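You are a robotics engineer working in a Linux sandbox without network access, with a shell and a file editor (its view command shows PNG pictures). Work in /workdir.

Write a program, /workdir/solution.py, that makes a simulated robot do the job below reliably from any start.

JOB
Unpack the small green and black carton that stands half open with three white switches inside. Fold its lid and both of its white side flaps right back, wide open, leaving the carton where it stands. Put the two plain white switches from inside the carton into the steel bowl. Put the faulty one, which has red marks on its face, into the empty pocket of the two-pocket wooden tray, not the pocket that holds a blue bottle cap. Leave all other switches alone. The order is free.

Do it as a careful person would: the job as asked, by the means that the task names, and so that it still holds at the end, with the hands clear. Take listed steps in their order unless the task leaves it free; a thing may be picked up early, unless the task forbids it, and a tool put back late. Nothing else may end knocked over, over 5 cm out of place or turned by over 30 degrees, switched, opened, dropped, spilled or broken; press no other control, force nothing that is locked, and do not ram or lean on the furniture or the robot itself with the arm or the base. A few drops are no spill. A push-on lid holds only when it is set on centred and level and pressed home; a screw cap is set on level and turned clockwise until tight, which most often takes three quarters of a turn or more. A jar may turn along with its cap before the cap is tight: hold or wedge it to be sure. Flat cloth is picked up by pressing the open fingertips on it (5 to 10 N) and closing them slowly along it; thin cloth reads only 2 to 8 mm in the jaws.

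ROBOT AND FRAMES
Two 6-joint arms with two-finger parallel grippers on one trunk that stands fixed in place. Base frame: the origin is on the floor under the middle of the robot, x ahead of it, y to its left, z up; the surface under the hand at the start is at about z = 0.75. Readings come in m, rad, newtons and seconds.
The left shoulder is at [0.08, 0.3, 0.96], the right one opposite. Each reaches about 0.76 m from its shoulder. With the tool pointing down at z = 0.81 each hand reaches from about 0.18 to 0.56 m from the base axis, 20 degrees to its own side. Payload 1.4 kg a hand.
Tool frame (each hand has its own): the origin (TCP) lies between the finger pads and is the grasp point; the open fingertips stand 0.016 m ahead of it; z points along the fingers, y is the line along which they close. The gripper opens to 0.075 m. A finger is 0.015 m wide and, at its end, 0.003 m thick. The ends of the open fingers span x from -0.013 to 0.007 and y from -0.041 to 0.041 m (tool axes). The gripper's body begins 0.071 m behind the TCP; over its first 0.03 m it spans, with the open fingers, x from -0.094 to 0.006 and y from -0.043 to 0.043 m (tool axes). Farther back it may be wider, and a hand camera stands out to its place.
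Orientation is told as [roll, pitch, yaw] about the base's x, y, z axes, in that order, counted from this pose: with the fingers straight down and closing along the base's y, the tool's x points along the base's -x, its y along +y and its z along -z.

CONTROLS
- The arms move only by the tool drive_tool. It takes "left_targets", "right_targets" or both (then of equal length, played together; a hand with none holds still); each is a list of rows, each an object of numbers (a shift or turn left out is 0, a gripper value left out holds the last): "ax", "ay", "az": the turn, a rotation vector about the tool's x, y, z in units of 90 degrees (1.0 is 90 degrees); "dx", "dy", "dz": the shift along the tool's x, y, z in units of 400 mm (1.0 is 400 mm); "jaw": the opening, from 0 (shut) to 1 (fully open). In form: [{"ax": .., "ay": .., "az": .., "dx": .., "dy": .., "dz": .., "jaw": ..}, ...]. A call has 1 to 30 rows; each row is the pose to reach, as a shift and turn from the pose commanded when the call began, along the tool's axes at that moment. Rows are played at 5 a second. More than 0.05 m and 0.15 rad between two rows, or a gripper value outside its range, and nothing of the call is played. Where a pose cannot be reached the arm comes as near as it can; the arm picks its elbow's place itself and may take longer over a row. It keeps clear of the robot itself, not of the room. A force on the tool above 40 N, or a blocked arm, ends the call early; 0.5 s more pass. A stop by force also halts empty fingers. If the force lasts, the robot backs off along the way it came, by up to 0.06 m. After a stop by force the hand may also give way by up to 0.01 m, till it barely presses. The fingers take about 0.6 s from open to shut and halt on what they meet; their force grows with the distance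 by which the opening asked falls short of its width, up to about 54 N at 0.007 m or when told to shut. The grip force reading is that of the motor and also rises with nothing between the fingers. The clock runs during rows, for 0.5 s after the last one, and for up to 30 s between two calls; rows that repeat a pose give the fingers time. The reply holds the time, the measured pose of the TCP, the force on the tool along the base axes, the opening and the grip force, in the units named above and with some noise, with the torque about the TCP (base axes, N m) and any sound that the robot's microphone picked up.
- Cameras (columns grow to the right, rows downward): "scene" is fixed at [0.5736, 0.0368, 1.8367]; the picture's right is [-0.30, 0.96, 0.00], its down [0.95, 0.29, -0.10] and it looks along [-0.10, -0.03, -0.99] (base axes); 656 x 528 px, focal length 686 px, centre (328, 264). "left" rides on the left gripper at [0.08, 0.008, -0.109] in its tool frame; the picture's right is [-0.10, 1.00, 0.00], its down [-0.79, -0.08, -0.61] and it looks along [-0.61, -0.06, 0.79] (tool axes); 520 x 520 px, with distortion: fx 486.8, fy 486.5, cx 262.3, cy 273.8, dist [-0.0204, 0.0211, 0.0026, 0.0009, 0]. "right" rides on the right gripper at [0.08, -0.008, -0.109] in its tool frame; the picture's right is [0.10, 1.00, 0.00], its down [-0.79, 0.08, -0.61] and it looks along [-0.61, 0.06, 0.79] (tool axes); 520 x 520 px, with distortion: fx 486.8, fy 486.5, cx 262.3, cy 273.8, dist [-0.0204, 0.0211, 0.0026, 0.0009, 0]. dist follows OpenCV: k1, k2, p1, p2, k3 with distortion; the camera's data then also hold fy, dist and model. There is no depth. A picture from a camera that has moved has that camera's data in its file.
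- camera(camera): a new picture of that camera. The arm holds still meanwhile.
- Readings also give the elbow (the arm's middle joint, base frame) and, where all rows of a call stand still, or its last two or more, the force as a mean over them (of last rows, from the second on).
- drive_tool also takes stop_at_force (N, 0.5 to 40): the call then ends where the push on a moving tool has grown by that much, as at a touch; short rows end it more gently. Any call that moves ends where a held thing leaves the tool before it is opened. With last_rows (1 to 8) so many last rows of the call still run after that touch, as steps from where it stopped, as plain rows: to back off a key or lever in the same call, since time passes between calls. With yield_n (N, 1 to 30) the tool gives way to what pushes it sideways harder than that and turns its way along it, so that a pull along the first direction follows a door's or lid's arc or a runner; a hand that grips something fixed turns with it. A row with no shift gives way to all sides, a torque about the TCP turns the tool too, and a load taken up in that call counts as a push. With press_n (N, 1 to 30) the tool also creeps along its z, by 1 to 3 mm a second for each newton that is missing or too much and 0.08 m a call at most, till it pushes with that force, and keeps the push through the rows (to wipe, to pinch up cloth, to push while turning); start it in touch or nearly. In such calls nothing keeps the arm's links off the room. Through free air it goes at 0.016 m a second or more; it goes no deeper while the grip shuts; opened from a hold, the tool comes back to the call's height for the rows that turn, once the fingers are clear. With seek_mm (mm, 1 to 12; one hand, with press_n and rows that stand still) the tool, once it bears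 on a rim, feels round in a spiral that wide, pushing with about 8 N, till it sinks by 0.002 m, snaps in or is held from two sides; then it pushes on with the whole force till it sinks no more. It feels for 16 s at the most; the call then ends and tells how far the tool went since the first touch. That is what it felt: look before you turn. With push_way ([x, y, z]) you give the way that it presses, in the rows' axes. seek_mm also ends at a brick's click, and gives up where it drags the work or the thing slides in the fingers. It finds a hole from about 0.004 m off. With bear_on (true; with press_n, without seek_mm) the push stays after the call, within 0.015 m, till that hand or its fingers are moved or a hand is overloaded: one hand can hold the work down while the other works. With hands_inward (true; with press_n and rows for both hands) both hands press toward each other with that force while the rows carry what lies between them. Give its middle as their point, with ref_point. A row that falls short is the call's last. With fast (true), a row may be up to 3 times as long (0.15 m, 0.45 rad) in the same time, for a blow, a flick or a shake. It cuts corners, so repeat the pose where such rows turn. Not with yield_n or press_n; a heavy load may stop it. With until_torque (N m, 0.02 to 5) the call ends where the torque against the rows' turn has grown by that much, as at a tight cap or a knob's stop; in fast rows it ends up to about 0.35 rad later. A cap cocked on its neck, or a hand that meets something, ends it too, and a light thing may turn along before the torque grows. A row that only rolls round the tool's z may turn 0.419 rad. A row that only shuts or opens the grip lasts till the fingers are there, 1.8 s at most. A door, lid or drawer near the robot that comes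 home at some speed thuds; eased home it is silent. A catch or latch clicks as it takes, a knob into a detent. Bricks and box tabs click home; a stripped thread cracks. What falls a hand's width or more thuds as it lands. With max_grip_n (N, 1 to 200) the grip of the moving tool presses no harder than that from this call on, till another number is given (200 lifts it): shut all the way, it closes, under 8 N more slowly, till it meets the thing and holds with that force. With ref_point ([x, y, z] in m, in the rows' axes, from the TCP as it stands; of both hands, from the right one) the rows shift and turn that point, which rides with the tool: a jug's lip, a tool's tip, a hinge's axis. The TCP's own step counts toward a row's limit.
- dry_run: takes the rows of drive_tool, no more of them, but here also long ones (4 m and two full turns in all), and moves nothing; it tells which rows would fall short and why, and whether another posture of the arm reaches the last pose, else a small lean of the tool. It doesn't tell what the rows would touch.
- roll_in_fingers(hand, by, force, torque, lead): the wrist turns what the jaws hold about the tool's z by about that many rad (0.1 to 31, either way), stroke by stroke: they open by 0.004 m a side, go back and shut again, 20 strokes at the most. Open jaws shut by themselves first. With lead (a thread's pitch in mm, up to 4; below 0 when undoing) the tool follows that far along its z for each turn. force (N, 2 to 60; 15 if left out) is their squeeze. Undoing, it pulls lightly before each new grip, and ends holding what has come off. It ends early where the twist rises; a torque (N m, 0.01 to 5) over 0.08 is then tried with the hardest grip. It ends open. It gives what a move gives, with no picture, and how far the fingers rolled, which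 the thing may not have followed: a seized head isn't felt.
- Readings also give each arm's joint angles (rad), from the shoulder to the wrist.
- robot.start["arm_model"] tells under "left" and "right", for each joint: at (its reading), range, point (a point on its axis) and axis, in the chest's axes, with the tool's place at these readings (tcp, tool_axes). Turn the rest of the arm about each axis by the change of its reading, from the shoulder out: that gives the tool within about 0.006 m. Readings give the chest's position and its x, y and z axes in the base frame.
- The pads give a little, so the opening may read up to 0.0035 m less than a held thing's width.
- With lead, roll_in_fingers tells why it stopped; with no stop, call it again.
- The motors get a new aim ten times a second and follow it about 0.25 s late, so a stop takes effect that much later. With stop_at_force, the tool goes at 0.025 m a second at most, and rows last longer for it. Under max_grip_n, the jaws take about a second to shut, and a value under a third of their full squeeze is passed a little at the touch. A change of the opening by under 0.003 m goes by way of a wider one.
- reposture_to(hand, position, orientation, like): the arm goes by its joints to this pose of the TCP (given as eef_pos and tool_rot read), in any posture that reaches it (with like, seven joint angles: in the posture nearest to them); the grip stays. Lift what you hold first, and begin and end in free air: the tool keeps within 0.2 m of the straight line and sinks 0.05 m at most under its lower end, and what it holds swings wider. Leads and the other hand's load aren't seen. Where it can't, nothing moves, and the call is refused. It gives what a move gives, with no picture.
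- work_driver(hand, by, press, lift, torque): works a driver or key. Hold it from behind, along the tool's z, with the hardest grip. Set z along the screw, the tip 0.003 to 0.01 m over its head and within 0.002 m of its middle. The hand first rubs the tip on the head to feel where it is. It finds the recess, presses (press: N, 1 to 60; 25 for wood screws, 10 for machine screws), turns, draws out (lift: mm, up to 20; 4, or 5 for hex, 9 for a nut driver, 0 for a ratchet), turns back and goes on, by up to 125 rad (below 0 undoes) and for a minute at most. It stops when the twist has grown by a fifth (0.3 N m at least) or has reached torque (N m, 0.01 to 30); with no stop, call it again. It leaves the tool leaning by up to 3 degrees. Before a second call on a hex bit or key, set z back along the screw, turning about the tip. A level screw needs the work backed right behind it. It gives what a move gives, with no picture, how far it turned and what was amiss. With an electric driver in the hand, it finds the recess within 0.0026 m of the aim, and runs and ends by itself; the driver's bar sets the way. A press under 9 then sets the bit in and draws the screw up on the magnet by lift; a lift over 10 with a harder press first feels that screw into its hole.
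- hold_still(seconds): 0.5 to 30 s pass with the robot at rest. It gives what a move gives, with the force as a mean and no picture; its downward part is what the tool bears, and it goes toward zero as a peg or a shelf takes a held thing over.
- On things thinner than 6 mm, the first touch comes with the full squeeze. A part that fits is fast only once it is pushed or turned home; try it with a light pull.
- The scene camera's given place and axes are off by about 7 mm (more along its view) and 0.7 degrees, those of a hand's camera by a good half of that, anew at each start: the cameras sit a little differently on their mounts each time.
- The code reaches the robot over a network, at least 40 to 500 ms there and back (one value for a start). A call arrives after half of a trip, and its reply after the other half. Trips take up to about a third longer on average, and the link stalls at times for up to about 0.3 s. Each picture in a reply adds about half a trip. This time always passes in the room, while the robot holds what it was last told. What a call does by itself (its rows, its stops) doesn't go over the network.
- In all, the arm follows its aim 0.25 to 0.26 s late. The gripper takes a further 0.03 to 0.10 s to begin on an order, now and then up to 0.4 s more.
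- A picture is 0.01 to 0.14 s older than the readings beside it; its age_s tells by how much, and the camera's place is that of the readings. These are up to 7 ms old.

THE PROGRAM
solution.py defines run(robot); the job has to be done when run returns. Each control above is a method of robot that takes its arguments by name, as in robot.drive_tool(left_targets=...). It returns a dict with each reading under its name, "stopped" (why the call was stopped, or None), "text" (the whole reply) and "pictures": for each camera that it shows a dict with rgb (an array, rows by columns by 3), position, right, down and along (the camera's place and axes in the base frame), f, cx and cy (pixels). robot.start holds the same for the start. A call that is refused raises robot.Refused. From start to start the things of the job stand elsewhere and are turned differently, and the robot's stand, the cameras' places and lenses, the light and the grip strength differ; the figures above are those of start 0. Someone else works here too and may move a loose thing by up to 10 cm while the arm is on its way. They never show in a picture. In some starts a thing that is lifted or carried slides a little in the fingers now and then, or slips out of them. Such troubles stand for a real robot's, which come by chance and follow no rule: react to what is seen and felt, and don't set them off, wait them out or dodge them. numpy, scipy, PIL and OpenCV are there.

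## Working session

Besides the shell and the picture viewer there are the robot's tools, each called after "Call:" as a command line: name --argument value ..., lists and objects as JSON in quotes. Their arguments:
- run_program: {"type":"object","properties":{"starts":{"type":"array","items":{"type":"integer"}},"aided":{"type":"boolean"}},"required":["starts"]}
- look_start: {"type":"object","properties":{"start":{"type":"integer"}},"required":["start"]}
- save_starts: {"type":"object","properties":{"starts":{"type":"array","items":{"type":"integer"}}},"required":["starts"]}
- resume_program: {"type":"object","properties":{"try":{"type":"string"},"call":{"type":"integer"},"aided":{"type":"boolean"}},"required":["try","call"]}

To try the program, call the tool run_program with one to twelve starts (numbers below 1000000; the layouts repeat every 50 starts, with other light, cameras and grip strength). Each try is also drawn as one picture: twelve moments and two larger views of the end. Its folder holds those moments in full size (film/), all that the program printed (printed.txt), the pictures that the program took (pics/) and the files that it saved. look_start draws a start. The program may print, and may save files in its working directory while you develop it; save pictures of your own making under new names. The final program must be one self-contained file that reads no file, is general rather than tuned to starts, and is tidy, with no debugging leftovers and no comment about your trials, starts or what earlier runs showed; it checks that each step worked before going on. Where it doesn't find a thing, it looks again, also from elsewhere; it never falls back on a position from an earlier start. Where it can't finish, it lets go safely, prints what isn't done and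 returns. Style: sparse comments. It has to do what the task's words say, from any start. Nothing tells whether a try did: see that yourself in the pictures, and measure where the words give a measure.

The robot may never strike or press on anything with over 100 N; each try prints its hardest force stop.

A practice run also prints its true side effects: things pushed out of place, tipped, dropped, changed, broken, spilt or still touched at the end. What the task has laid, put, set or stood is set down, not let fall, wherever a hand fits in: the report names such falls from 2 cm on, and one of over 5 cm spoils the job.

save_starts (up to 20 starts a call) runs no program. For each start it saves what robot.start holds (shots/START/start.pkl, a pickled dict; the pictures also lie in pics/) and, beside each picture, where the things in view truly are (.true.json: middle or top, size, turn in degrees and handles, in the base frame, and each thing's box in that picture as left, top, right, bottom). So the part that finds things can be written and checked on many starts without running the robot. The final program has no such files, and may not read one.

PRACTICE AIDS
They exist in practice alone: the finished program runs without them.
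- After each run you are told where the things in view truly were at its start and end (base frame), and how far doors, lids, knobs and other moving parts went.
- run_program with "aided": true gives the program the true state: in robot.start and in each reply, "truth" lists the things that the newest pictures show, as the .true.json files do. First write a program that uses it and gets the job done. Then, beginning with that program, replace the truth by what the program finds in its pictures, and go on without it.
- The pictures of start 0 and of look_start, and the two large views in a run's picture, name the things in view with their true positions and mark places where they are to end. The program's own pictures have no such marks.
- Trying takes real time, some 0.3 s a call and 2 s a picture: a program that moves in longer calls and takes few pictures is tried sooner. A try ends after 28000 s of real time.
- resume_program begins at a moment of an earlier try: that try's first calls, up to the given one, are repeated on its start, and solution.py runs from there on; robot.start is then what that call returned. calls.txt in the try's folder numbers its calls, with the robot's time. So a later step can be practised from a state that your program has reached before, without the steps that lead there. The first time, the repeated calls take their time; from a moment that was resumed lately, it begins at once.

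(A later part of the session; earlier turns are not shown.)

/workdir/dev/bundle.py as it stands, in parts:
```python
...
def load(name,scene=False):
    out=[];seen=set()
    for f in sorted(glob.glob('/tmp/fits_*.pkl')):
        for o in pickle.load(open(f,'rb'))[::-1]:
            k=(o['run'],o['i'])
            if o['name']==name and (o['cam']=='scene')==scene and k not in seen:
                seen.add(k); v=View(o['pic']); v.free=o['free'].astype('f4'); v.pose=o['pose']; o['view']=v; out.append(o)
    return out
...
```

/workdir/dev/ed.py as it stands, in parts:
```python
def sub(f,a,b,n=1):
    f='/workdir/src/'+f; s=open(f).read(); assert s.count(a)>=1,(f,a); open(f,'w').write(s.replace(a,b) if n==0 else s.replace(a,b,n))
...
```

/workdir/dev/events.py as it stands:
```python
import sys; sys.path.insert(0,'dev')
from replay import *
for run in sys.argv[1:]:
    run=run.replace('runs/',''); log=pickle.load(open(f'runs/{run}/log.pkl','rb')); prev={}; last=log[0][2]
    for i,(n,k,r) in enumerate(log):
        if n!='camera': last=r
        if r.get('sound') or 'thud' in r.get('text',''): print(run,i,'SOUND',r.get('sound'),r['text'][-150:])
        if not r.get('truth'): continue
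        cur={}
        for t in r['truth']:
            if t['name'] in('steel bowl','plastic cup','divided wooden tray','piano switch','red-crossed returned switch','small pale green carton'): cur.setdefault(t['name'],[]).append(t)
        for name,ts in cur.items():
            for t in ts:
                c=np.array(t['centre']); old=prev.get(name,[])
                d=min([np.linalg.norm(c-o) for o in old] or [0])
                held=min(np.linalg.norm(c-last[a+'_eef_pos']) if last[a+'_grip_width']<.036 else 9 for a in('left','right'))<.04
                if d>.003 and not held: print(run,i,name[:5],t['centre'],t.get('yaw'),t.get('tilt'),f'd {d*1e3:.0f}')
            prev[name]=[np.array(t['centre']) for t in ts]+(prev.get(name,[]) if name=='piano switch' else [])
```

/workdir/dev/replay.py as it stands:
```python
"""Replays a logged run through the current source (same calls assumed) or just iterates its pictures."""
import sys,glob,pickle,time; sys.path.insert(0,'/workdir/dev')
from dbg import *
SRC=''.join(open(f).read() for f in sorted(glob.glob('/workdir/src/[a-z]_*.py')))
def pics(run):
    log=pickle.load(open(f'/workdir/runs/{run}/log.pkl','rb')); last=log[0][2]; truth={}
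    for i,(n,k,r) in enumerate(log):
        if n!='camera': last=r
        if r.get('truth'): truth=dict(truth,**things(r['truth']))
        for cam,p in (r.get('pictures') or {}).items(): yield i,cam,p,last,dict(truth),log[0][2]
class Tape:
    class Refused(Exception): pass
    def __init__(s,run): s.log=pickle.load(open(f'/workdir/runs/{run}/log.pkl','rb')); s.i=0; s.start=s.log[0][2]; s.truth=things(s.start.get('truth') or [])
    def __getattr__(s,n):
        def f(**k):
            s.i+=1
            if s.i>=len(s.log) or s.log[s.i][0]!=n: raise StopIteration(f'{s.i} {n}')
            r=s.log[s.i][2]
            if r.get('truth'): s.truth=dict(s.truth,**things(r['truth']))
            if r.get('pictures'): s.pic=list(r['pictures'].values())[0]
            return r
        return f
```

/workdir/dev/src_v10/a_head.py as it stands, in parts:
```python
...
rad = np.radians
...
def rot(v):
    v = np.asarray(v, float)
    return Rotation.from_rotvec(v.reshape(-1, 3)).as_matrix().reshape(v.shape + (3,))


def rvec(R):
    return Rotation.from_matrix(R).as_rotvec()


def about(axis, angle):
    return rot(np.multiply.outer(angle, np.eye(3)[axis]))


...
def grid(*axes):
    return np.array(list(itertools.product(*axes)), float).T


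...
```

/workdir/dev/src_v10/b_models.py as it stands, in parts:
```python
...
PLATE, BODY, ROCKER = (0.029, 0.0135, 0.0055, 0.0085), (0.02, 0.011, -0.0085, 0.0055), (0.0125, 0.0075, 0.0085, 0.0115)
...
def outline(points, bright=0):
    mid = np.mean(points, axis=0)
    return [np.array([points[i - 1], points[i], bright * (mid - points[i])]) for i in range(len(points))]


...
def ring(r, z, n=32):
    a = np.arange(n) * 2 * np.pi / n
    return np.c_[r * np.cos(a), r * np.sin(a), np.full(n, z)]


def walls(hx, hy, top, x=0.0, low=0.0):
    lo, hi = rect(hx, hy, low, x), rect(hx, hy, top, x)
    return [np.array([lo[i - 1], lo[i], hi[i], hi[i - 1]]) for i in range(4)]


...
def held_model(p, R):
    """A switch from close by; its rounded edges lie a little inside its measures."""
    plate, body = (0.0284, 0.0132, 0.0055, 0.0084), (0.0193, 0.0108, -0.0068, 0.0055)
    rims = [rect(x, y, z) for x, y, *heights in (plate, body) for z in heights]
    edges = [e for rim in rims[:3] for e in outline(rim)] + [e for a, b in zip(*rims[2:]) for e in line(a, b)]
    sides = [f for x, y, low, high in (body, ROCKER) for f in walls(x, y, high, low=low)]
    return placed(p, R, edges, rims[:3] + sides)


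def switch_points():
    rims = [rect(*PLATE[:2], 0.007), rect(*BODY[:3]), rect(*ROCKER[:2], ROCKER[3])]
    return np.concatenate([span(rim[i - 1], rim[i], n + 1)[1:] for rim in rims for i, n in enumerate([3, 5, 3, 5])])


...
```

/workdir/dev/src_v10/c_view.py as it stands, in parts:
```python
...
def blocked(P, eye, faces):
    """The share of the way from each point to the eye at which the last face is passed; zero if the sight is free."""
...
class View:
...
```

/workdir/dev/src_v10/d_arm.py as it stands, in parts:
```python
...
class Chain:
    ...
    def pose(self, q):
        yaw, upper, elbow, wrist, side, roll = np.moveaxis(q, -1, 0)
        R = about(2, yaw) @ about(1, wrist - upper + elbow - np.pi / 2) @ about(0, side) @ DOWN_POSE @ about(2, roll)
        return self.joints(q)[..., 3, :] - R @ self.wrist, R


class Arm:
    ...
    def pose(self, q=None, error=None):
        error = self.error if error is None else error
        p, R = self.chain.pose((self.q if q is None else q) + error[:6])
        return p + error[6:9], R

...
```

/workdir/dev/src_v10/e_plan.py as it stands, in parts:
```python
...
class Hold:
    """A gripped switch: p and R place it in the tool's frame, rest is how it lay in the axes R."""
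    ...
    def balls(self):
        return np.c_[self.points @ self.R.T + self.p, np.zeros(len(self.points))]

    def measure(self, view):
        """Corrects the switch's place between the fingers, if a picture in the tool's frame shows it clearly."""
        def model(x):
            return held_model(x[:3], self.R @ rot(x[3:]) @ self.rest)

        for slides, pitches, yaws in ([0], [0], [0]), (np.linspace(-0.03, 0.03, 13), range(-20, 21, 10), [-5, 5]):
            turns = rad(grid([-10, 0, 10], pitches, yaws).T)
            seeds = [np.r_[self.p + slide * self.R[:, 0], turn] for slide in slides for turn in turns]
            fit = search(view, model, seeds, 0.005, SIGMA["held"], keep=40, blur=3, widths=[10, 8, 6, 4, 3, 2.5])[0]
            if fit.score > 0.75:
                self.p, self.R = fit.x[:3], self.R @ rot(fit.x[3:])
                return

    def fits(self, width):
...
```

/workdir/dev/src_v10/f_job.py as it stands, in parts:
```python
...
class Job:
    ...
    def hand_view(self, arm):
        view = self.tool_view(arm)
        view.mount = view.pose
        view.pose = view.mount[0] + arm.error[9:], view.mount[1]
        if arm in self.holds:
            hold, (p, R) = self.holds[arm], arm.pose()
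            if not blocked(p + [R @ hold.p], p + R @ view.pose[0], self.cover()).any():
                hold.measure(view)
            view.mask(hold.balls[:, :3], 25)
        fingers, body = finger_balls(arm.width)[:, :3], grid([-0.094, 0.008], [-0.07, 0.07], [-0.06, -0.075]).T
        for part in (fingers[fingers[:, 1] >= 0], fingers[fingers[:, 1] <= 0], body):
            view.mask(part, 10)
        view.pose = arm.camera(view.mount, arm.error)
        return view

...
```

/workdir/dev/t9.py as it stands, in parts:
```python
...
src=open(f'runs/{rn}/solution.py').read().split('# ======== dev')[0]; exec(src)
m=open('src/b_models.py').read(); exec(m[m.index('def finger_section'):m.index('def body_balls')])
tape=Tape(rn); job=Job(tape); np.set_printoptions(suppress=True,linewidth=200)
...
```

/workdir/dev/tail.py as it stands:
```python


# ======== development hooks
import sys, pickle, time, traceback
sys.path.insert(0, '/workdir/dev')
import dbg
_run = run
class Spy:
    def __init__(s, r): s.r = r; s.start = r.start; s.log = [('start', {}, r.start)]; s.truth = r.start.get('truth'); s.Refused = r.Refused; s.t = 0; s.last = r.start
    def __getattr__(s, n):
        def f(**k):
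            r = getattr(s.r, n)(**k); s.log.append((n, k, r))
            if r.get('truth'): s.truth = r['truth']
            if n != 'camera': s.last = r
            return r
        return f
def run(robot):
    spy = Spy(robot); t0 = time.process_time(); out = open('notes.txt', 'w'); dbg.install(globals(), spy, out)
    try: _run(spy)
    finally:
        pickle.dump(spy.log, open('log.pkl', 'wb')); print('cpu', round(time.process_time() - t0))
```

```bash
cd /workdir; cat dev/ed.py; python - <<'E'
import sys; sys.path.insert(0,'dev')
from ed import *
sub('b_models.py','''    sides = [f for x, y, low, high in (body, ROCKER) for f in walls(x, y, high, low=low)]
''','''    edges += [e for x in (-0.0239, 0.0239) for e in outline(ring(0.002, 0.0087, 12) + (x, 0, 0), -1)]
    sides = [f for x, y, low, high in (body, ROCKER) for f in walls(x, y, high, low=low)]
''')
sub('b_models.py','"""A switch from close by; its rounded edges lie a little inside its measures."""','"""A switch from close by, with its screw holes; its rounded edges lie a little inside its measures."""')
sub('e_plan.py','''        for slides, pitches, yaws in ([0], [0], [0]), (np.linspace(-0.03, 0.03, 13), range(-20, 21, 10), [-5, 5]):
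            turns = rad(grid([-10, 0, 10], pitches, yaws).T)
            seeds = [np.r_[self.p + slide * self.R[:, 0], turn] for slide in slides for turn in turns]
''','''        least, pinch = 0.75, np.array([0, 0, 0.011])
        for slides, pitches, yaws in ([0], [0], [0]), (np.linspace(-0.03, 0.03, 13), range(-30, 31, 10), [-5, 5]):
            seeds = [np.r_[pinch + about(1, turn[1]) @ (self.p + slide * self.R[:, 0] - pinch), turn]
                     for slide in slides for turn in rad(grid([-10, 0, 10], pitches, yaws).T)]
''')
sub('e_plan.py','''            if fit.score > 0.75:
                self.p, self.R = fit.x[:3], self.R @ rot(fit.x[3:])
                return
''','''            if fit.score > least:
                self.p, self.R = fit.x[:3], self.R @ rot(fit.x[3:])
                return
            # A slide is also believed if it explains the picture clearly better than no slide.
            least = np.clip(fit.score + 0.1, 0.6, least)
''')
sub('f_job.py','blocked(p + [R @ hold.p], p + R','blocked(p + hold.balls[:, :3] @ R.T, p + R')
E
cat > dev/t45.py <<'E'
"""Hold.measure through each logged hold in sequence; mode 'off' starts from a slid and turned pose."""
import sys,glob; sys.path.insert(0,'dev')
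from t35 import *
cv2.setNumThreads(1); np.set_printoptions(suppress=True,precision=1)
mode=sys.argv[1]; R_=np.random.default_rng(1); piv=np.array([0,0,.011])
for f in sys.argv[2:]:
    H={}
    for d in pickle.load(open(f,'rb')): H.setdefault(d['hold'],[]).append(d)
    for D in H.values():
        d0=D[0]; h=Hold.__new__(Hold); h.p,h.R,h.rest=d0['p'].copy(),d0['R'].copy(),d0['rest']; h.points=switch_points()@h.rest.T; off=''
        if mode=='off':
            a,b=R_.uniform(-.02,.02),R_.uniform(-.45,.45); h.p=piv+about(1,b)@(h.p+a*h.R[:,0]-piv); h.R=about(1,b)@h.R; off=f'off {a*1e3:.0f} {np.degrees(b):.0f}'
        tr=[]
        for d in D[:3]:
            v=View(d['pic']); v.pose=d['mount']; p,R=d['pose']
            if blocked(p+h.balls[:,:3]@R.T,p+R@v.pose[0],d['cover']).any(): tr.append('hid'); continue
            h.measure(v); e=(h.p-d0['p'])@d0['R']*1e3; r=np.degrees(rvec(d0['R'].T@h.R))
            tr.append(f'{e[0]:.0f},{e[2]:.0f},{r[1]:.0f}')
        print(f[6:-4],d0['i'],d0['arm'],off,tr,'FAR' if np.abs(e).max()>6 or abs(r[1])>7 else '',flush=True)
E
F=(holds/*.pkl); A=(); B=(); for i in "${!F[@]}"; do if (( i%2 )); then A+=(${F[$i]}); else B+=(${F[$i]}); fi; done
export OMP_NUM_THREADS=1 OPENBLAS_NUM_THREADS=1; python dev/t45.py same "${A[@]}" > /tmp/s1.txt & python dev/t45.py same "${B[@]}" > /tmp/s2.txt; wait; cat /tmp/s1.txt /tmp/s2.txt | wc -l; grep -h FAR /tmp/s[12].txt; echo; cat /tmp/s[12].txt | grep -E "'-?[0-9]{2}," 
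```

```text
def sub(f,a,b,n=1):
    f='/workdir/src/'+f; s=open(f).read(); assert s.count(a)>=1,(f,a); open(f,'w').write(s.replace(a,b) if n==0 else s.replace(a,b,n))
def between(f,a,b,new):
    f='/workdir/src/'+f; s=open(f).read(); i=s.index(a); j=s.index(b,i+1) if b else len(s); open(f,'w').write(s[:i]+new+s[j:])
125
038_start513 54 right  ['-22,-1,-1', '-22,-1,-1', '-22,-1,-2'] FAR
038_start513 80 left  ['14,1,0', '16,0,0', '16,0,-0'] FAR
038_start513 106 left  ['-20,-0,-0', '-20,-0,-0', '-20,-0,-0'] FAR
038_start523 51 right  ['-24,-0,-0', '-24,-1,-0', '-24,-1,-0'] FAR
038_start523 77 left  ['14,-0,-0', '14,-0,-0', '14,-0,-0'] FAR
038_start523 112 left  ['-24,-1,-3', '-24,-1,-3', '-24,-1,-3'] FAR
039_start558 104 left  ['1,-8,-26', '1,-8,-26', '1,-8,-26'] FAR
039_start558 136 left  ['24,-6,10', '10,-3,17', '10,-3,17'] FAR

038_start513 54 right  ['-22,-1,-1', '-22,-1,-1', '-22,-1,-2'] FAR
038_start513 80 left  ['14,1,0', '16,0,0', '16,0,-0'] FAR
038_start513 106 left  ['-20,-0,-0', '-20,-0,-0', '-20,-0,-0'] FAR
038_start523 51 right  ['-24,-0,-0', '-24,-1,-0', '-24,-1,-0'] FAR
038_start523 77 left  ['14,-0,-0', '14,-0,-0', '14,-0,-0'] FAR
038_start523 112 left  ['-24,-1,-3', '-24,-1,-3', '-24,-1,-3'] FAR
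039_start558 136 left  ['24,-6,10', '10,-3,17', '10,-3,17'] FAR
```

```bash
cd /workdir; F=(holds/03[459]*.pkl); A=(); B=(); for i in "${!F[@]}"; do if (( i%2 )); then A+=(${F[$i]}); else B+=(${F[$i]}); fi; done
export OMP_NUM_THREADS=1 OPENBLAS_NUM_THREADS=1; python dev/t45.py off "${A[@]}" > /tmp/o1.txt & python dev/t45.py off "${B[@]}" > /tmp/o2.txt; wait; cat /tmp/o1.txt /tmp/o2.txt | wc -l; grep -h FAR /tmp/o[12].txt
```

```text
108
034_start434 75 left off -14 23 ['-11,35,60', '0,38,67', '0,38,67'] FAR
034_start445 101 left off -14 24 ['7,23,59', '7,23,59', '-11,32,63'] FAR
039_start553 101 left off 6 -13 ['8,1,-13', '8,1,-13', '8,1,-13'] FAR
039_start558 104 left off 8 -17 ['1,-8,-26', '1,-8,-26', '1,-8,-26'] FAR
039_start558 136 left off -4 -25 ['12,-5,11', '12,-5,11', '12,-5,11'] FAR
039_start579 104 left off 12 -8 ['14,0,-8', '14,0,-8', '14,0,-8'] FAR
035_start479 79 left off 12 24 ['0,-1,1', '0,-1,1', '7,-4,4'] FAR
```

```bash
cd /workdir; python - <<'E'
import sys; sys.path.insert(0,'dev')
from ed import *
sub('e_plan.py','range(-30, 31, 10), [-5, 5]):','range(-30, 21, 10), [-5, 5]):')
E
grep -n "def measure" -A 18 src/e_plan.py
F=(holds/03[459]*.pkl); A=(); B=(); for i in "${!F[@]}"; do if (( i%2 )); then A+=(${F[$i]}); else B+=(${F[$i]}); fi; done
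export OMP_NUM_THREADS=1 OPENBLAS_NUM_THREADS=1; python dev/t45.py off "${A[@]}" > /tmp/o1.txt & python dev/t45.py off "${B[@]}" > /tmp/o2.txt; wait; cat /tmp/o1.txt /tmp/o2.txt | wc -l; grep -h FAR /tmp/o[12].txt
```

```text
182:    def measure(self, view):
183-        """Corrects the switch's place between the fingers, if a picture in the tool's frame shows it clearly."""
184-        def model(x):
185-            return held_model(x[:3], self.R @ rot(x[3:]) @ self.rest)
186-
187-        least, pinch = 0.75, np.array([0, 0, 0.011])
188-        for slides, pitches, yaws in ([0], [0], [0]), (np.linspace(-0.03, 0.03, 13), range(-30, 21, 10), [-5, 5]):
189-            seeds = [np.r_[pinch + about(1, turn[1]) @ (self.p + slide * self.R[:, 0] - pinch), turn]
190-                     for slide in slides for turn in rad(grid([-10, 0, 10], pitches, yaws).T)]
191-            fit = search(view, model, seeds, 0.005, SIGMA["held"], keep=40, blur=3, widths=[10, 8, 6, 4, 3, 2.5])[0]
192-            if fit.score > least:
193-                self.p, self.R = fit.x[:3], self.R @ rot(fit.x[3:])
194-                return
195-            # A slide is also believed if it explains the picture clearly better than no slide.
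196-            least = np.clip(fit.score + 0.1, 0.6, least)
197-
198-    def fits(self, width):
199-        return width > 0.6 * self.width
200-
108
034_start434 75 left off -14 23 ['-27,26,39', '-12,35,62', '-12,35,62'] FAR
039_start558 104 left off 8 -17 ['1,-8,-26', '1,-8,-26', '1,-8,-26'] FAR
039_start558 136 left off -4 -25 ['-1,-4,-25', '-1,-4,-25', '-1,-4,-25'] FAR
039_start579 104 left off 12 -8 ['14,0,-8', '14,0,-8', '14,0,-8'] FAR
035_start479 79 left off 12 24 ['0,-1,1', '0,-1,1', '7,-4,4'] FAR
```

```bash
cd /workdir; F=(holds/*.pkl); A=(); B=(); for i in "${!F[@]}"; do if (( i%2 )); then A+=(${F[$i]}); else B+=(${F[$i]}); fi; done
export OMP_NUM_THREADS=1 OPENBLAS_NUM_THREADS=1; python dev/t45.py same "${A[@]}" > /tmp/s1.txt & python dev/t45.py same "${B[@]}" > /tmp/s2.txt; wait; cat /tmp/s1.txt /tmp/s2.txt | wc -l; grep -h FAR /tmp/s[12].txt; cat dev/final.sh dev/build.sh
```

```text
125
038_start513 54 right  ['-23,-1,-1', '-22,-1,-1', '-22,-1,-2'] FAR
038_start513 80 left  ['14,1,0', '16,0,0', '16,0,-0'] FAR
038_start513 106 left  ['-20,-0,-0', '-20,-0,-0', '-20,-0,-0'] FAR
038_start523 51 right  ['-24,-0,-0', '-24,-1,-0', '-24,-1,-0'] FAR
038_start523 77 left  ['14,-0,-0', '14,-0,-0', '14,-0,-0'] FAR
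038_start523 112 left  ['-24,-1,-3', '-24,-1,-3', '-24,-1,-3'] FAR
039_start558 104 left  ['1,-8,-26', '1,-8,-26', '1,-8,-26'] FAR
039_start558 136 left  ['24,-6,10', '10,-3,17', '10,-3,17'] FAR
#!/bin/bash
# final.sh: builds the clean solution.py (development hooks stripped)
cd /workdir
cat src/[a-z]_*.py | python3 -c "
import sys,re
s=sys.stdin.read()
s=re.sub(r'    def note\(self, \*what\):\n        pass\n\n','',s)
s=''.join(l for l in s.splitlines(True) if not re.match(r'\s*(self\.note\(|plan\.info =)',l))
open('solution.py','w').write(s.rstrip()+'\n')"
python3 -m py_compile solution.py && wc -l solution.py && ! grep -nE "note|\.info\b" solution.py
#!/bin/bash
# build.sh [tail]: concatenates src parts (+ optional dev tail) into solution.py
cd /workdir
cat src/[a-z]_*.py $1 > solution.py
python3 -m py_compile solution.py && wc -l solution.py
```

```bash
cd /workdir; rm -rf dev/src_v11; cp -r src dev/src_v11; dev/build.sh dev/tail.py; awk 'length>120' src/*.py | wc -l
```

```text
1596 solution.py
0
```

Call:
run_program --starts '[558,523,539]' --aided true

```text
start 558: the program ran to its end; ended at 407 s after 126 calls; force stops 0; side effects: none; picture: runs/040_start558/film.png
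truly, at the start (base frame, m): small pale green carton lid middle [0.683, -0.02, 0.885], turned to 86.1 degrees (shut 0.0, open 170.0); small pale green carton left flap middle [0.634, 0.065, 0.842], turned to 64.9 degrees (shut 0.0, open 175.0); small pale green carton right flap middle [0.634, -0.105, 0.842], turned to 64.9 degrees (shut 0.0, open 175.0); red-crossed returned switch middle [0.627, -0.02, 0.76], turned 180.0 degrees; divided wooden tray near part top [0.631, -0.28, 0.755], turned -180.0 degrees; piano switch middle [0.627, 0.03, 0.76], turned 180.0 degrees; steel bowl middle [0.779, 0.209, 0.773], turned 59.0 degrees; piano switch middle [0.627, -0.07, 0.76], turned 180.0 degrees; plastic cup middle [0.507, 0.21, 0.788], turned -180.0 degrees; blue bottle cap middle [0.539, -0.28, 0.763], turned -180.0 degrees; divided wooden tray middle [0.587, -0.28, 0.777], turned -180.0 degrees; kitchen scale middle [0.567, 0.44, 0.759], turned 180.0 degrees; yellow duster middle [0.625, -0.454, 0.757], its own corners [[0.731, -0.378, 0.751], [0.51, -0.36, 0.753], [0.519, -0.536, 0.751], [0.703, -0.554, 0.751]], 67% lying open; piano switch rocker middle [0.627, -0.07, 0.771], turned to 0.0 degrees (shut 0.0, open 10.0); piano switch rocker middle [0.627, 0.03, 0.771], turned to 0.0 degrees (shut 0.0, open 10.0); small pale green carton middle [0.627, -0.02, 0.782], turned -90.0 degrees
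truly, at the end (base frame, m): small pale green carton lid middle [0.758, -0.02, 0.831], turned to 168.4 degrees (shut 0.0, open 170.0); small pale green carton left flap middle [0.635, 0.111, 0.817], turned to 172.0 degrees (shut 0.0, open 175.0); small pale green carton right flap middle [0.634, -0.151, 0.816], turned to 173.5 degrees (shut 0.0, open 175.0); red-crossed returned switch middle [0.636, -0.279, 0.763], turned 179.0 degrees; divided wooden tray near part top [0.631, -0.28, 0.755], turned 180.0 degrees; piano switch middle [0.768, 0.192, 0.765], turned 168.0 degrees; steel bowl middle [0.778, 0.209, 0.773], turned 59.0 degrees; piano switch middle [0.778, 0.222, 0.767], turned 159.0 degrees; plastic cup middle [0.507, 0.21, 0.788], turned -180.0 degrees; blue bottle cap middle [0.539, -0.28, 0.763], turned -180.0 degrees; kitchen scale middle [0.567, 0.44, 0.759], turned 180.0 degrees; divided wooden tray middle [0.587, -0.28, 0.777], turned 180.0 degrees; yellow duster middle [0.625, -0.454, 0.757], its own corners [[0.731, -0.378, 0.751], [0.51, -0.36, 0.753], [0.519, -0.536, 0.751], [0.703, -0.554, 0.751]], 67% lying open
truly, parts that move: small pale green carton lid turns from 0 (shut) to 170 (open) degrees: 86.1 at the start, 86.1 to 168.4 on the way, 168.4 at the end; small pale green carton left flap turns from 0 (shut) to 175 (open) degrees: 64.9 at the start, 64.9 to 172 on the way, 172 at the end; small pale green carton right flap turns from 0 (shut) to 175 (open) degrees: 64.9 at the start, 64.9 to 173.5 on the way, 173.5 at the end; piano switch rocker turns from 0 (shut) to 10 (open) degrees: 0 at the start, 0 to 0 on the way, 0 at the end; piano switch rocker turns from 0 (shut) to 10 (open) degrees: 0 at the start, 0 to 0 on the way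, 0 at the end; piano switch rocker turns from 0 (shut) to 10 (open) degrees: 0 at the start, 0 to 0 on the way, 0 at the end; piano switch rocker turns from 0 (shut) to 10 (open) degrees: 0 at the start, 0 to 0 on the way, 0 at the end; piano switch rocker turns from 0 (shut) to 10 (open) degrees: 0 at the start, 0 to 0 on the way, 0 at the end
Done.
cpu 94

start 523: the program ran to its end; ended at 372 s after 132 calls; force stops 0; side effects: none; picture: runs/040_start523/film.png
truly, at the start (base frame, m): small pale green carton lid middle [0.671, -0.02, 0.885], turned to 86.1 degrees (shut 0.0, open 170.0); small pale green carton left flap middle [0.622, 0.065, 0.842], turned to 64.9 degrees (shut 0.0, open 175.0); small pale green carton right flap middle [0.622, -0.105, 0.842], turned to 64.9 degrees (shut 0.0, open 175.0); red-crossed returned switch middle [0.615, -0.02, 0.76], turned 180.0 degrees; divided wooden tray near part top [0.619, -0.28, 0.755], turned -180.0 degrees; piano switch middle [0.615, 0.03, 0.76], turned 180.0 degrees; steel bowl middle [0.752, 0.178, 0.773], turned 113.0 degrees; piano switch middle [0.615, -0.07, 0.76], turned 180.0 degrees; plastic cup middle [0.495, 0.21, 0.788], turned -180.0 degrees; blue bottle cap middle [0.527, -0.28, 0.763], turned -180.0 degrees; divided wooden tray middle [0.575, -0.28, 0.777], turned -180.0 degrees; kitchen scale middle [0.555, 0.44, 0.759], turned 180.0 degrees; kitchen scale tare button middle [0.5, 0.526, 0.769], slid to -0.0 (shut 0.0, open 0.002); yellow duster middle [0.625, -0.454, 0.757], its own corners [[0.731, -0.378, 0.751], [0.51, -0.36, 0.753], [0.519, -0.536, 0.751], [0.703, -0.554, 0.751]], 67% lying open; piano switch rocker middle [0.615, -0.07, 0.771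], turned to 0.0 degrees (shut 0.0, open 10.0); piano switch rocker middle [0.615, 0.03, 0.771], turned to 0.0 degrees (shut 0.0, open 10.0)
truly, at the end (base frame, m): small pale green carton lid middle [0.746, -0.02, 0.829], turned to 170.0 degrees (shut 0.0, open 170.0); small pale green carton left flap middle [0.622, 0.111, 0.816], turned to 175.0 degrees (shut 0.0, open 175.0); small pale green carton right flap middle [0.622, -0.151, 0.816], turned to 174.8 degrees (shut 0.0, open 175.0); red-crossed returned switch middle [0.62, -0.281, 0.763], turned -175.0 degrees; divided wooden tray near part top [0.619, -0.28, 0.755], turned 180.0 degrees; piano switch middle [0.751, 0.16, 0.765], turned -169.0 degrees; steel bowl middle [0.751, 0.18, 0.773], turned 115.0 degrees; piano switch middle [0.751, 0.19, 0.765], turned -173.0 degrees; kitchen scale tare button middle [0.5, 0.526, 0.769], slid to -0.0 (shut 0.0, open 0.002); blue bottle cap middle [0.527, -0.28, 0.763], turned 180.0 degrees; plastic cup middle [0.495, 0.21, 0.788], turned -180.0 degrees; kitchen scale middle [0.555, 0.44, 0.759], turned 180.0 degrees; divided wooden tray middle [0.575, -0.28, 0.777], turned 180.0 degrees; piano switch rocker middle [0.62, -0.281, 0.774], turned to 0.0 degrees (shut 0.0, open 10.0); yellow duster middle [0.625, -0.454, 0.757], its own corners [[0.731, -0.378, 0.751], [0.51, -0.36, 0.753], [0.519, -0.536, 0.751], [0.703, -0.554, 0.751]], 67% lying open
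truly, parts that move: small pale green carton lid turns from 0 (shut) to 170 (open) degrees: 86.1 at the start, 86.1 to 170 on the way, 170 at the end; small pale green carton left flap turns from 0 (shut) to 175 (open) degrees: 64.9 at the start, 64.9 to 175 on the way, 175 at the end; small pale green carton right flap turns from 0 (shut) to 175 (open) degrees: 64.9 at the start, 64.9 to 174.8 on the way, 174.8 at the end; kitchen scale tare button slides from 0 (shut) to 2 (open) mm: -0 at the start, -0 to -0 on the way, -0 at the end; piano switch rocker turns from 0 (shut) to 10 (open) degrees: 0 at the start, 0 to 0 on the way, 0 at the end; piano switch rocker turns from 0 (shut) to 10 (open) degrees: 0 at the start, 0 to 0 on the way, 0 at the end; piano switch rocker turns from 0 (shut) to 10 (open) degrees: 0 at the start, 0 to 0 on the way, 0 at the end; amber battery catch turns from 0 (shut) to 12 (open) degrees: -0 at the start, -0 to -0 on the way, -0 at the end
Done.
cpu 91

start 539: the program ran to its end; ended at 356 s after 139 calls; force stops 0; side effects: none; picture: runs/040_start539/film.png
truly, at the start (base frame, m): small pale green carton lid middle [0.64, 0.03, 0.885], turned to 86.1 degrees (shut 0.0, open 170.0); small pale green carton left flap middle [0.591, 0.115, 0.842], turned to 64.9 degrees (shut 0.0, open 175.0); small pale green carton right flap middle [0.591, -0.055, 0.842], turned to 64.9 degrees (shut 0.0, open 175.0); red-crossed returned switch middle [0.584, 0.03, 0.76], turned 180.0 degrees; divided wooden tray near part top [0.588, -0.23, 0.755], turned -180.0 degrees; piano switch middle [0.584, 0.08, 0.76], turned 180.0 degrees; steel bowl middle [0.603, 0.225, 0.773], turned 174.0 degrees; piano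 switch middle [0.584, -0.02, 0.76], turned 180.0 degrees; plastic cup middle [0.464, 0.26, 0.788], turned -180.0 degrees; blue bottle cap middle [0.496, -0.23, 0.763], turned -180.0 degrees; divided wooden tray middle [0.544, -0.23, 0.777], turned -180.0 degrees; yellow duster middle [0.575, -0.404, 0.757], its own corners [[0.681, -0.328, 0.751], [0.46, -0.31, 0.753], [0.469, -0.486, 0.751], [0.653, -0.504, 0.751]], 67% lying open; kitchen scale middle [0.524, 0.49, 0.759], turned 180.0 degrees; piano switch rocker middle [0.584, 0.08, 0.771], turned to 0.0 degrees (shut 0.0, open 10.0); yellow insulating tape middle [0.722, -0.275, 0.777], turned -180.0 degrees; red insulating tape middle [0.715, -0.266, 0.759], turned -180.0 degrees
truly, at the end (base frame, m): small pale green carton lid middle [0.715, 0.03, 0.83], turned to 169.4 degrees (shut 0.0, open 170.0); small pale green carton left flap middle [0.592, 0.161, 0.816], turned to 175.0 degrees (shut 0.0, open 175.0); small pale green carton right flap middle [0.591, -0.101, 0.816], turned to 173.5 degrees (shut 0.0, open 175.0); red-crossed returned switch middle [0.593, -0.236, 0.763], turned 144.0 degrees; divided wooden tray near part top [0.588, -0.23, 0.755], turned -180.0 degrees; piano switch middle [0.615, 0.236, 0.765], turned 111.0 degrees; steel bowl middle [0.601, 0.226, 0.773], turned 173.0 degrees; piano switch middle [0.586, 0.224, 0.767], turned 129.0 degrees; plastic cup middle [0.464, 0.26, 0.788], turned -180.0 degrees; kitchen scale middle [0.524, 0.49, 0.759], turned 180.0 degrees; blue bottle cap middle [0.496, -0.23, 0.763], turned -180.0 degrees; yellow duster middle [0.575, -0.404, 0.757], its own corners [[0.681, -0.328, 0.751], [0.46, -0.31, 0.753], [0.469, -0.486, 0.751], [0.653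, -0.504, 0.751]], 67% lying open; divided wooden tray middle [0.544, -0.23, 0.777], turned -180.0 degrees; piano switch rocker middle [0.593, -0.236, 0.774], turned to 0.0 degrees (shut 0.0, open 10.0); piano switch rocker middle [0.585, 0.224, 0.778], turned to 0.0 degrees (shut 0.0, open 10.0); piano switch rocker middle [0.615, 0.236, 0.776], turned to 0.0 degrees (shut 0.0, open 10.0)
truly, parts that move: small pale green carton lid turns from 0 (shut) to 170 (open) degrees: 86.1 at the start, 86.1 to 169.4 on the way, 169.4 at the end; small pale green carton left flap turns from 0 (shut) to 175 (open) degrees: 64.9 at the start, 64.9 to 175 on the way, 175 at the end; small pale green carton right flap turns from 0 (shut) to 175 (open) degrees: 64.9 at the start, 64.9 to 173.5 on the way, 173.5 at the end; piano switch rocker turns from 0 (shut) to 10 (open) degrees: 0 at the start, 0 to 0 on the way, 0 at the end; piano switch rocker turns from 0 (shut) to 10 (open) degrees: 0 at the start, 0 to 0 on the way, 0 at the end; piano switch rocker turns from 0 (shut) to 10 (open) degrees: 0 at the start, 0 to 0 on the way, 0 at the end; piano switch rocker turns from 0 (shut) to 10 (open) degrees: 0 at the start, 0 to 0 on the way, 0 at the end; piano switch rocker turns from 0 (shut) to 10 (open) degrees: 0 at the start, 0 to 0 on the way, 0 at the end
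Looking again: the fingers missed the switch
Done.
cpu 84
```

```bash
cd /workdir; grep -n -B14 -A12 "missed" runs/040_start539/notes.txt | cut -c1-260; echo; grep -h "held\|at place" runs/040_start558/notes.txt | cut -c1-220; python dev/events.py runs/040_start539 2>&1 | tail
```

```text
36-[36 t107] track bowl [(0.93, 0.72, [2.2, -0.0], 0.0)]
37-[36 t107] cups [[ 0.725 -0.258  0.95 ]
38- [ 0.465  0.259  0.9  ]]
39-[36 t107] switches [(1.0, 1.0, [588.9, -19.6, 760.5], [0.9, 0.0]), (0.99, 1.0, [588.6, 30.2, 760.5], [0.3, 0.0]), (0.98, 1.0, [588.1, 80.2, 760.5], [0.8, 0.0])] [('red', [0.585, 0.03, 0.76], 180.0, 0), ('pia', [0.585, 0.08, 0.76], 180.0, 0), ('pia', [0.584,
40-[36 t107] red [-0.005  0.109 -0.004]
41-[38 t116] align right carton sc 0.93 n 407 |z| 0.6 moved [0.4, -0.2] ang [0.6, 169.3, 175.0, 173.0] true [-0.0, 169.1, 175.0, 173.4]
42-[38 t116] close 0.85 0.77 moved [-1.4, -0.5, 0.0] -0.4 [0.0, 0.0] red 0.222
43-[40 t120] align right carton sc 0.92 n 171 |z| 0.6 moved [-0.3, 0.2] ang [0.4, 169.1, 174.5, 172.9] true [-0.0, 169.1, 175.0, 173.4]
44-[40 t120] close 0.7 0.49 moved [-0.2, 0.7, 0.0] 0.5 [0.0, 0.0] red 0
45-[42 t123] align right carton sc 0.93 n 201 |z| 0.5 moved [0.0, 0.1] ang [0.3, 168.9, 174.0, 172.9] true [-0.0, 169.1, 175.0, 173.4]
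46-[42 t123] close 0.0 0.0 moved [-22.8, -14.9, 0.0] 0.0 [0.0, 0.0] red 0
47-[44 t126] align right carton sc 0.88 n 171 |z| 0.7 moved [-0.6, 0.2] ang [0.2, 168.8, 173.9, 172.9] true [-0.0, 169.1, 175.0, 173.4]
48-[44 t126] close 0.0 0.0 moved [-28.3, -15.1, 0.0] 0.0 [0.0, 0.0] red 0
49-[46 t129] at switch right cost 2.6 gap 7.9 tilt 38 elbow 32 miss [0.0, -0.4, -1.3] F [-1.5, -0.8, 2.1] w 0.0435 
50:[48 t132] >>> Looking again: the fingers missed the switch
51-[51 t142] track carton [(0.77, 0.78, [3.2, 0.3], 0.5)]
52-[51 t142] track tray [(0.95, 0.86, [6.4, 0.5], 0.5)]
53-[51 t142] track bowl [(0.93, 0.72, [2.2, 0.0], 0.0)]
54-[51 t142] cups [[ 0.725 -0.258  0.95 ]
55- [ 0.465  0.259  0.85 ]]
56-[51 t142] switches [(1.0, 1.0, [588.4, 80.1, 760.5], [0.4, 0.0]), (0.99, 1.0, [589.1, -19.6, 760.5], [0.9, 0.0]), (0.84, 1.0, [619.2, 45.9, 760.5], [-0.9, 0.0])] [('red', [0.615, 0.045, 0.76], 178.0, 0), ('pia', [0.585, 0.08, 0.76], 180.0, 0), ('pia', [0.58
57-[51 t142] red [-0.004 -0.005  0.138]
58-[53 t150] align right carton sc 0.94 n 389 |z| 0.9 moved [0.5, -0.3] ang [0.5, 169.4, 174.7, 172.9] true [-0.3, 169.3, 175.0, 173.5]
59-[53 t150] close 0.72 1.0 moved [-1.4, -0.3, 0.0] 0.2 [0.0, 0.0] red 0.251
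60-[55 t156] align right carton sc 0.89 n 177 |z| 1.2 moved [0.5, -0.5] ang [0.1, 169.1, 174.1, 172.9] true [-0.3, 169.3, 175.0, 173.5]
61-[55 t156] close 0.9 0.13 moved [0.0, -0.1, 0.0] 0.3 [0.0, 0.0] red 0
62-[57 t159] align right carton sc 0.97 n 146 |z| 0.4 moved [-0.2, 0.2] ang [0.1, 169.0, 174.2, 172.9] true [-0.3, 169.3, 175.0, 173.5]

[52 t171] held ([-1.2, -0.8, 0.2], [-4.7, -0.4, 0.0])
[54 t179] held ([-0.4, 0.2, -0.3], [0.9, -0.5, -0.3])
[56 t183] held ([0.1, 0.0, 0.3], [0.3, 0.4, 0.1])
[58 t188] at place right cost 0.9 gap 7.8 tilt 34 elbow 45 miss [0.9, -1.2, -2.1] F [-5.4, 0.5, 0.8] w 0.0259 ([-4.1, 9.9, -0.0], [0.8, -0.3], 'fall', 3.3)
[77 t242] held kept
[79 t252] held kept
[81 t260] held kept
[83 t268] at place left cost 7.0 gap 7.5 tilt 60 elbow 30 miss [0.2, 2.7, -3.4] F [-6.4, 1.3, 2.4] w 0.0255 ([1.8, -12.4, -8.0], [-11.8, -18.4], 'fall', 14.3)
[103 t324] held kept
[105 t333] held kept
[107 t341] held kept
[109 t349] at place left cost 7.3 gap 7.0 tilt 61 elbow 30 miss [-0.7, 1.3, -2.9] F [-8.6, -0.4, 1.6] w 0.0256 ([-4.2, -9.6, 3.8], [-15.3, 14.3], 'fall', 15.2)
040_start539 41 red-c [0.612, 0.044, 0.76] -179.0 0 d 30
040_start539 46 red-c [0.612, 0.044, 0.767] 179.0 24 d 6
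040_start539 47 red-c [0.612, 0.048, 0.767] -152.0 25 d 4
040_start539 48 red-c [0.616, 0.045, 0.768] 169.0 30 d 5
040_start539 49 red-c [0.615, 0.045, 0.76] 178.0 0 d 8
```

```bash
cd /workdir; dev/final.sh; awk 'length>120' solution.py | wc -l; python -m pyflakes solution.py 2>&1 | head; grep -nE "open\(|pickle|truth|sys\.|/workdir|start [0-9]" solution.py; echo '--- comments'; grep -nE "#" solution.py | cut -c1-150; md5sum solution.py; cp solution.py dev/clean_v11.py; ls runs | grep -E "start6[0-9][0-9]$"
```

```text
1562 solution.py
0
python3.13: No module named pyflakes
--- comments
73:# ---------------------------------------------------------------- shapes
82:# Half length, half width, bottom and top of a switch's parts.
84:# The height of a switch's middle and its bank when it lies face up, face down or on a side.
249:# ---------------------------------------------------------------- fitting shapes to pictures
588:# ---------------------------------------------------------------- arms
592:# Joint offsets, the shift between the scene camera's world and the robot's, and the shift of the hand camera.
750:# ---------------------------------------------------------------- planning
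909:    # So far above the plan the higher finger still catches the plate.
944:            # A slide is also believed if it explains the picture clearly better than no slide.
1020:# ---------------------------------------------------------------- the job
1066:    # ------------------------------------------------------------ moving
1104:    # ------------------------------------------------------------ looking
1185:        # A miss is followed by a new search of the scene, so a poorer match will do after it.
1320:    # ------------------------------------------------------------ the carton
1362:    # ------------------------------------------------------------ the switches
1513:    # ------------------------------------------------------------ the whole
1555:        # The leaves are measured once more, and pushed back if they have come up meanwhile.
8908450175f4e3559dd985b4b0f46aad  solution.py
```

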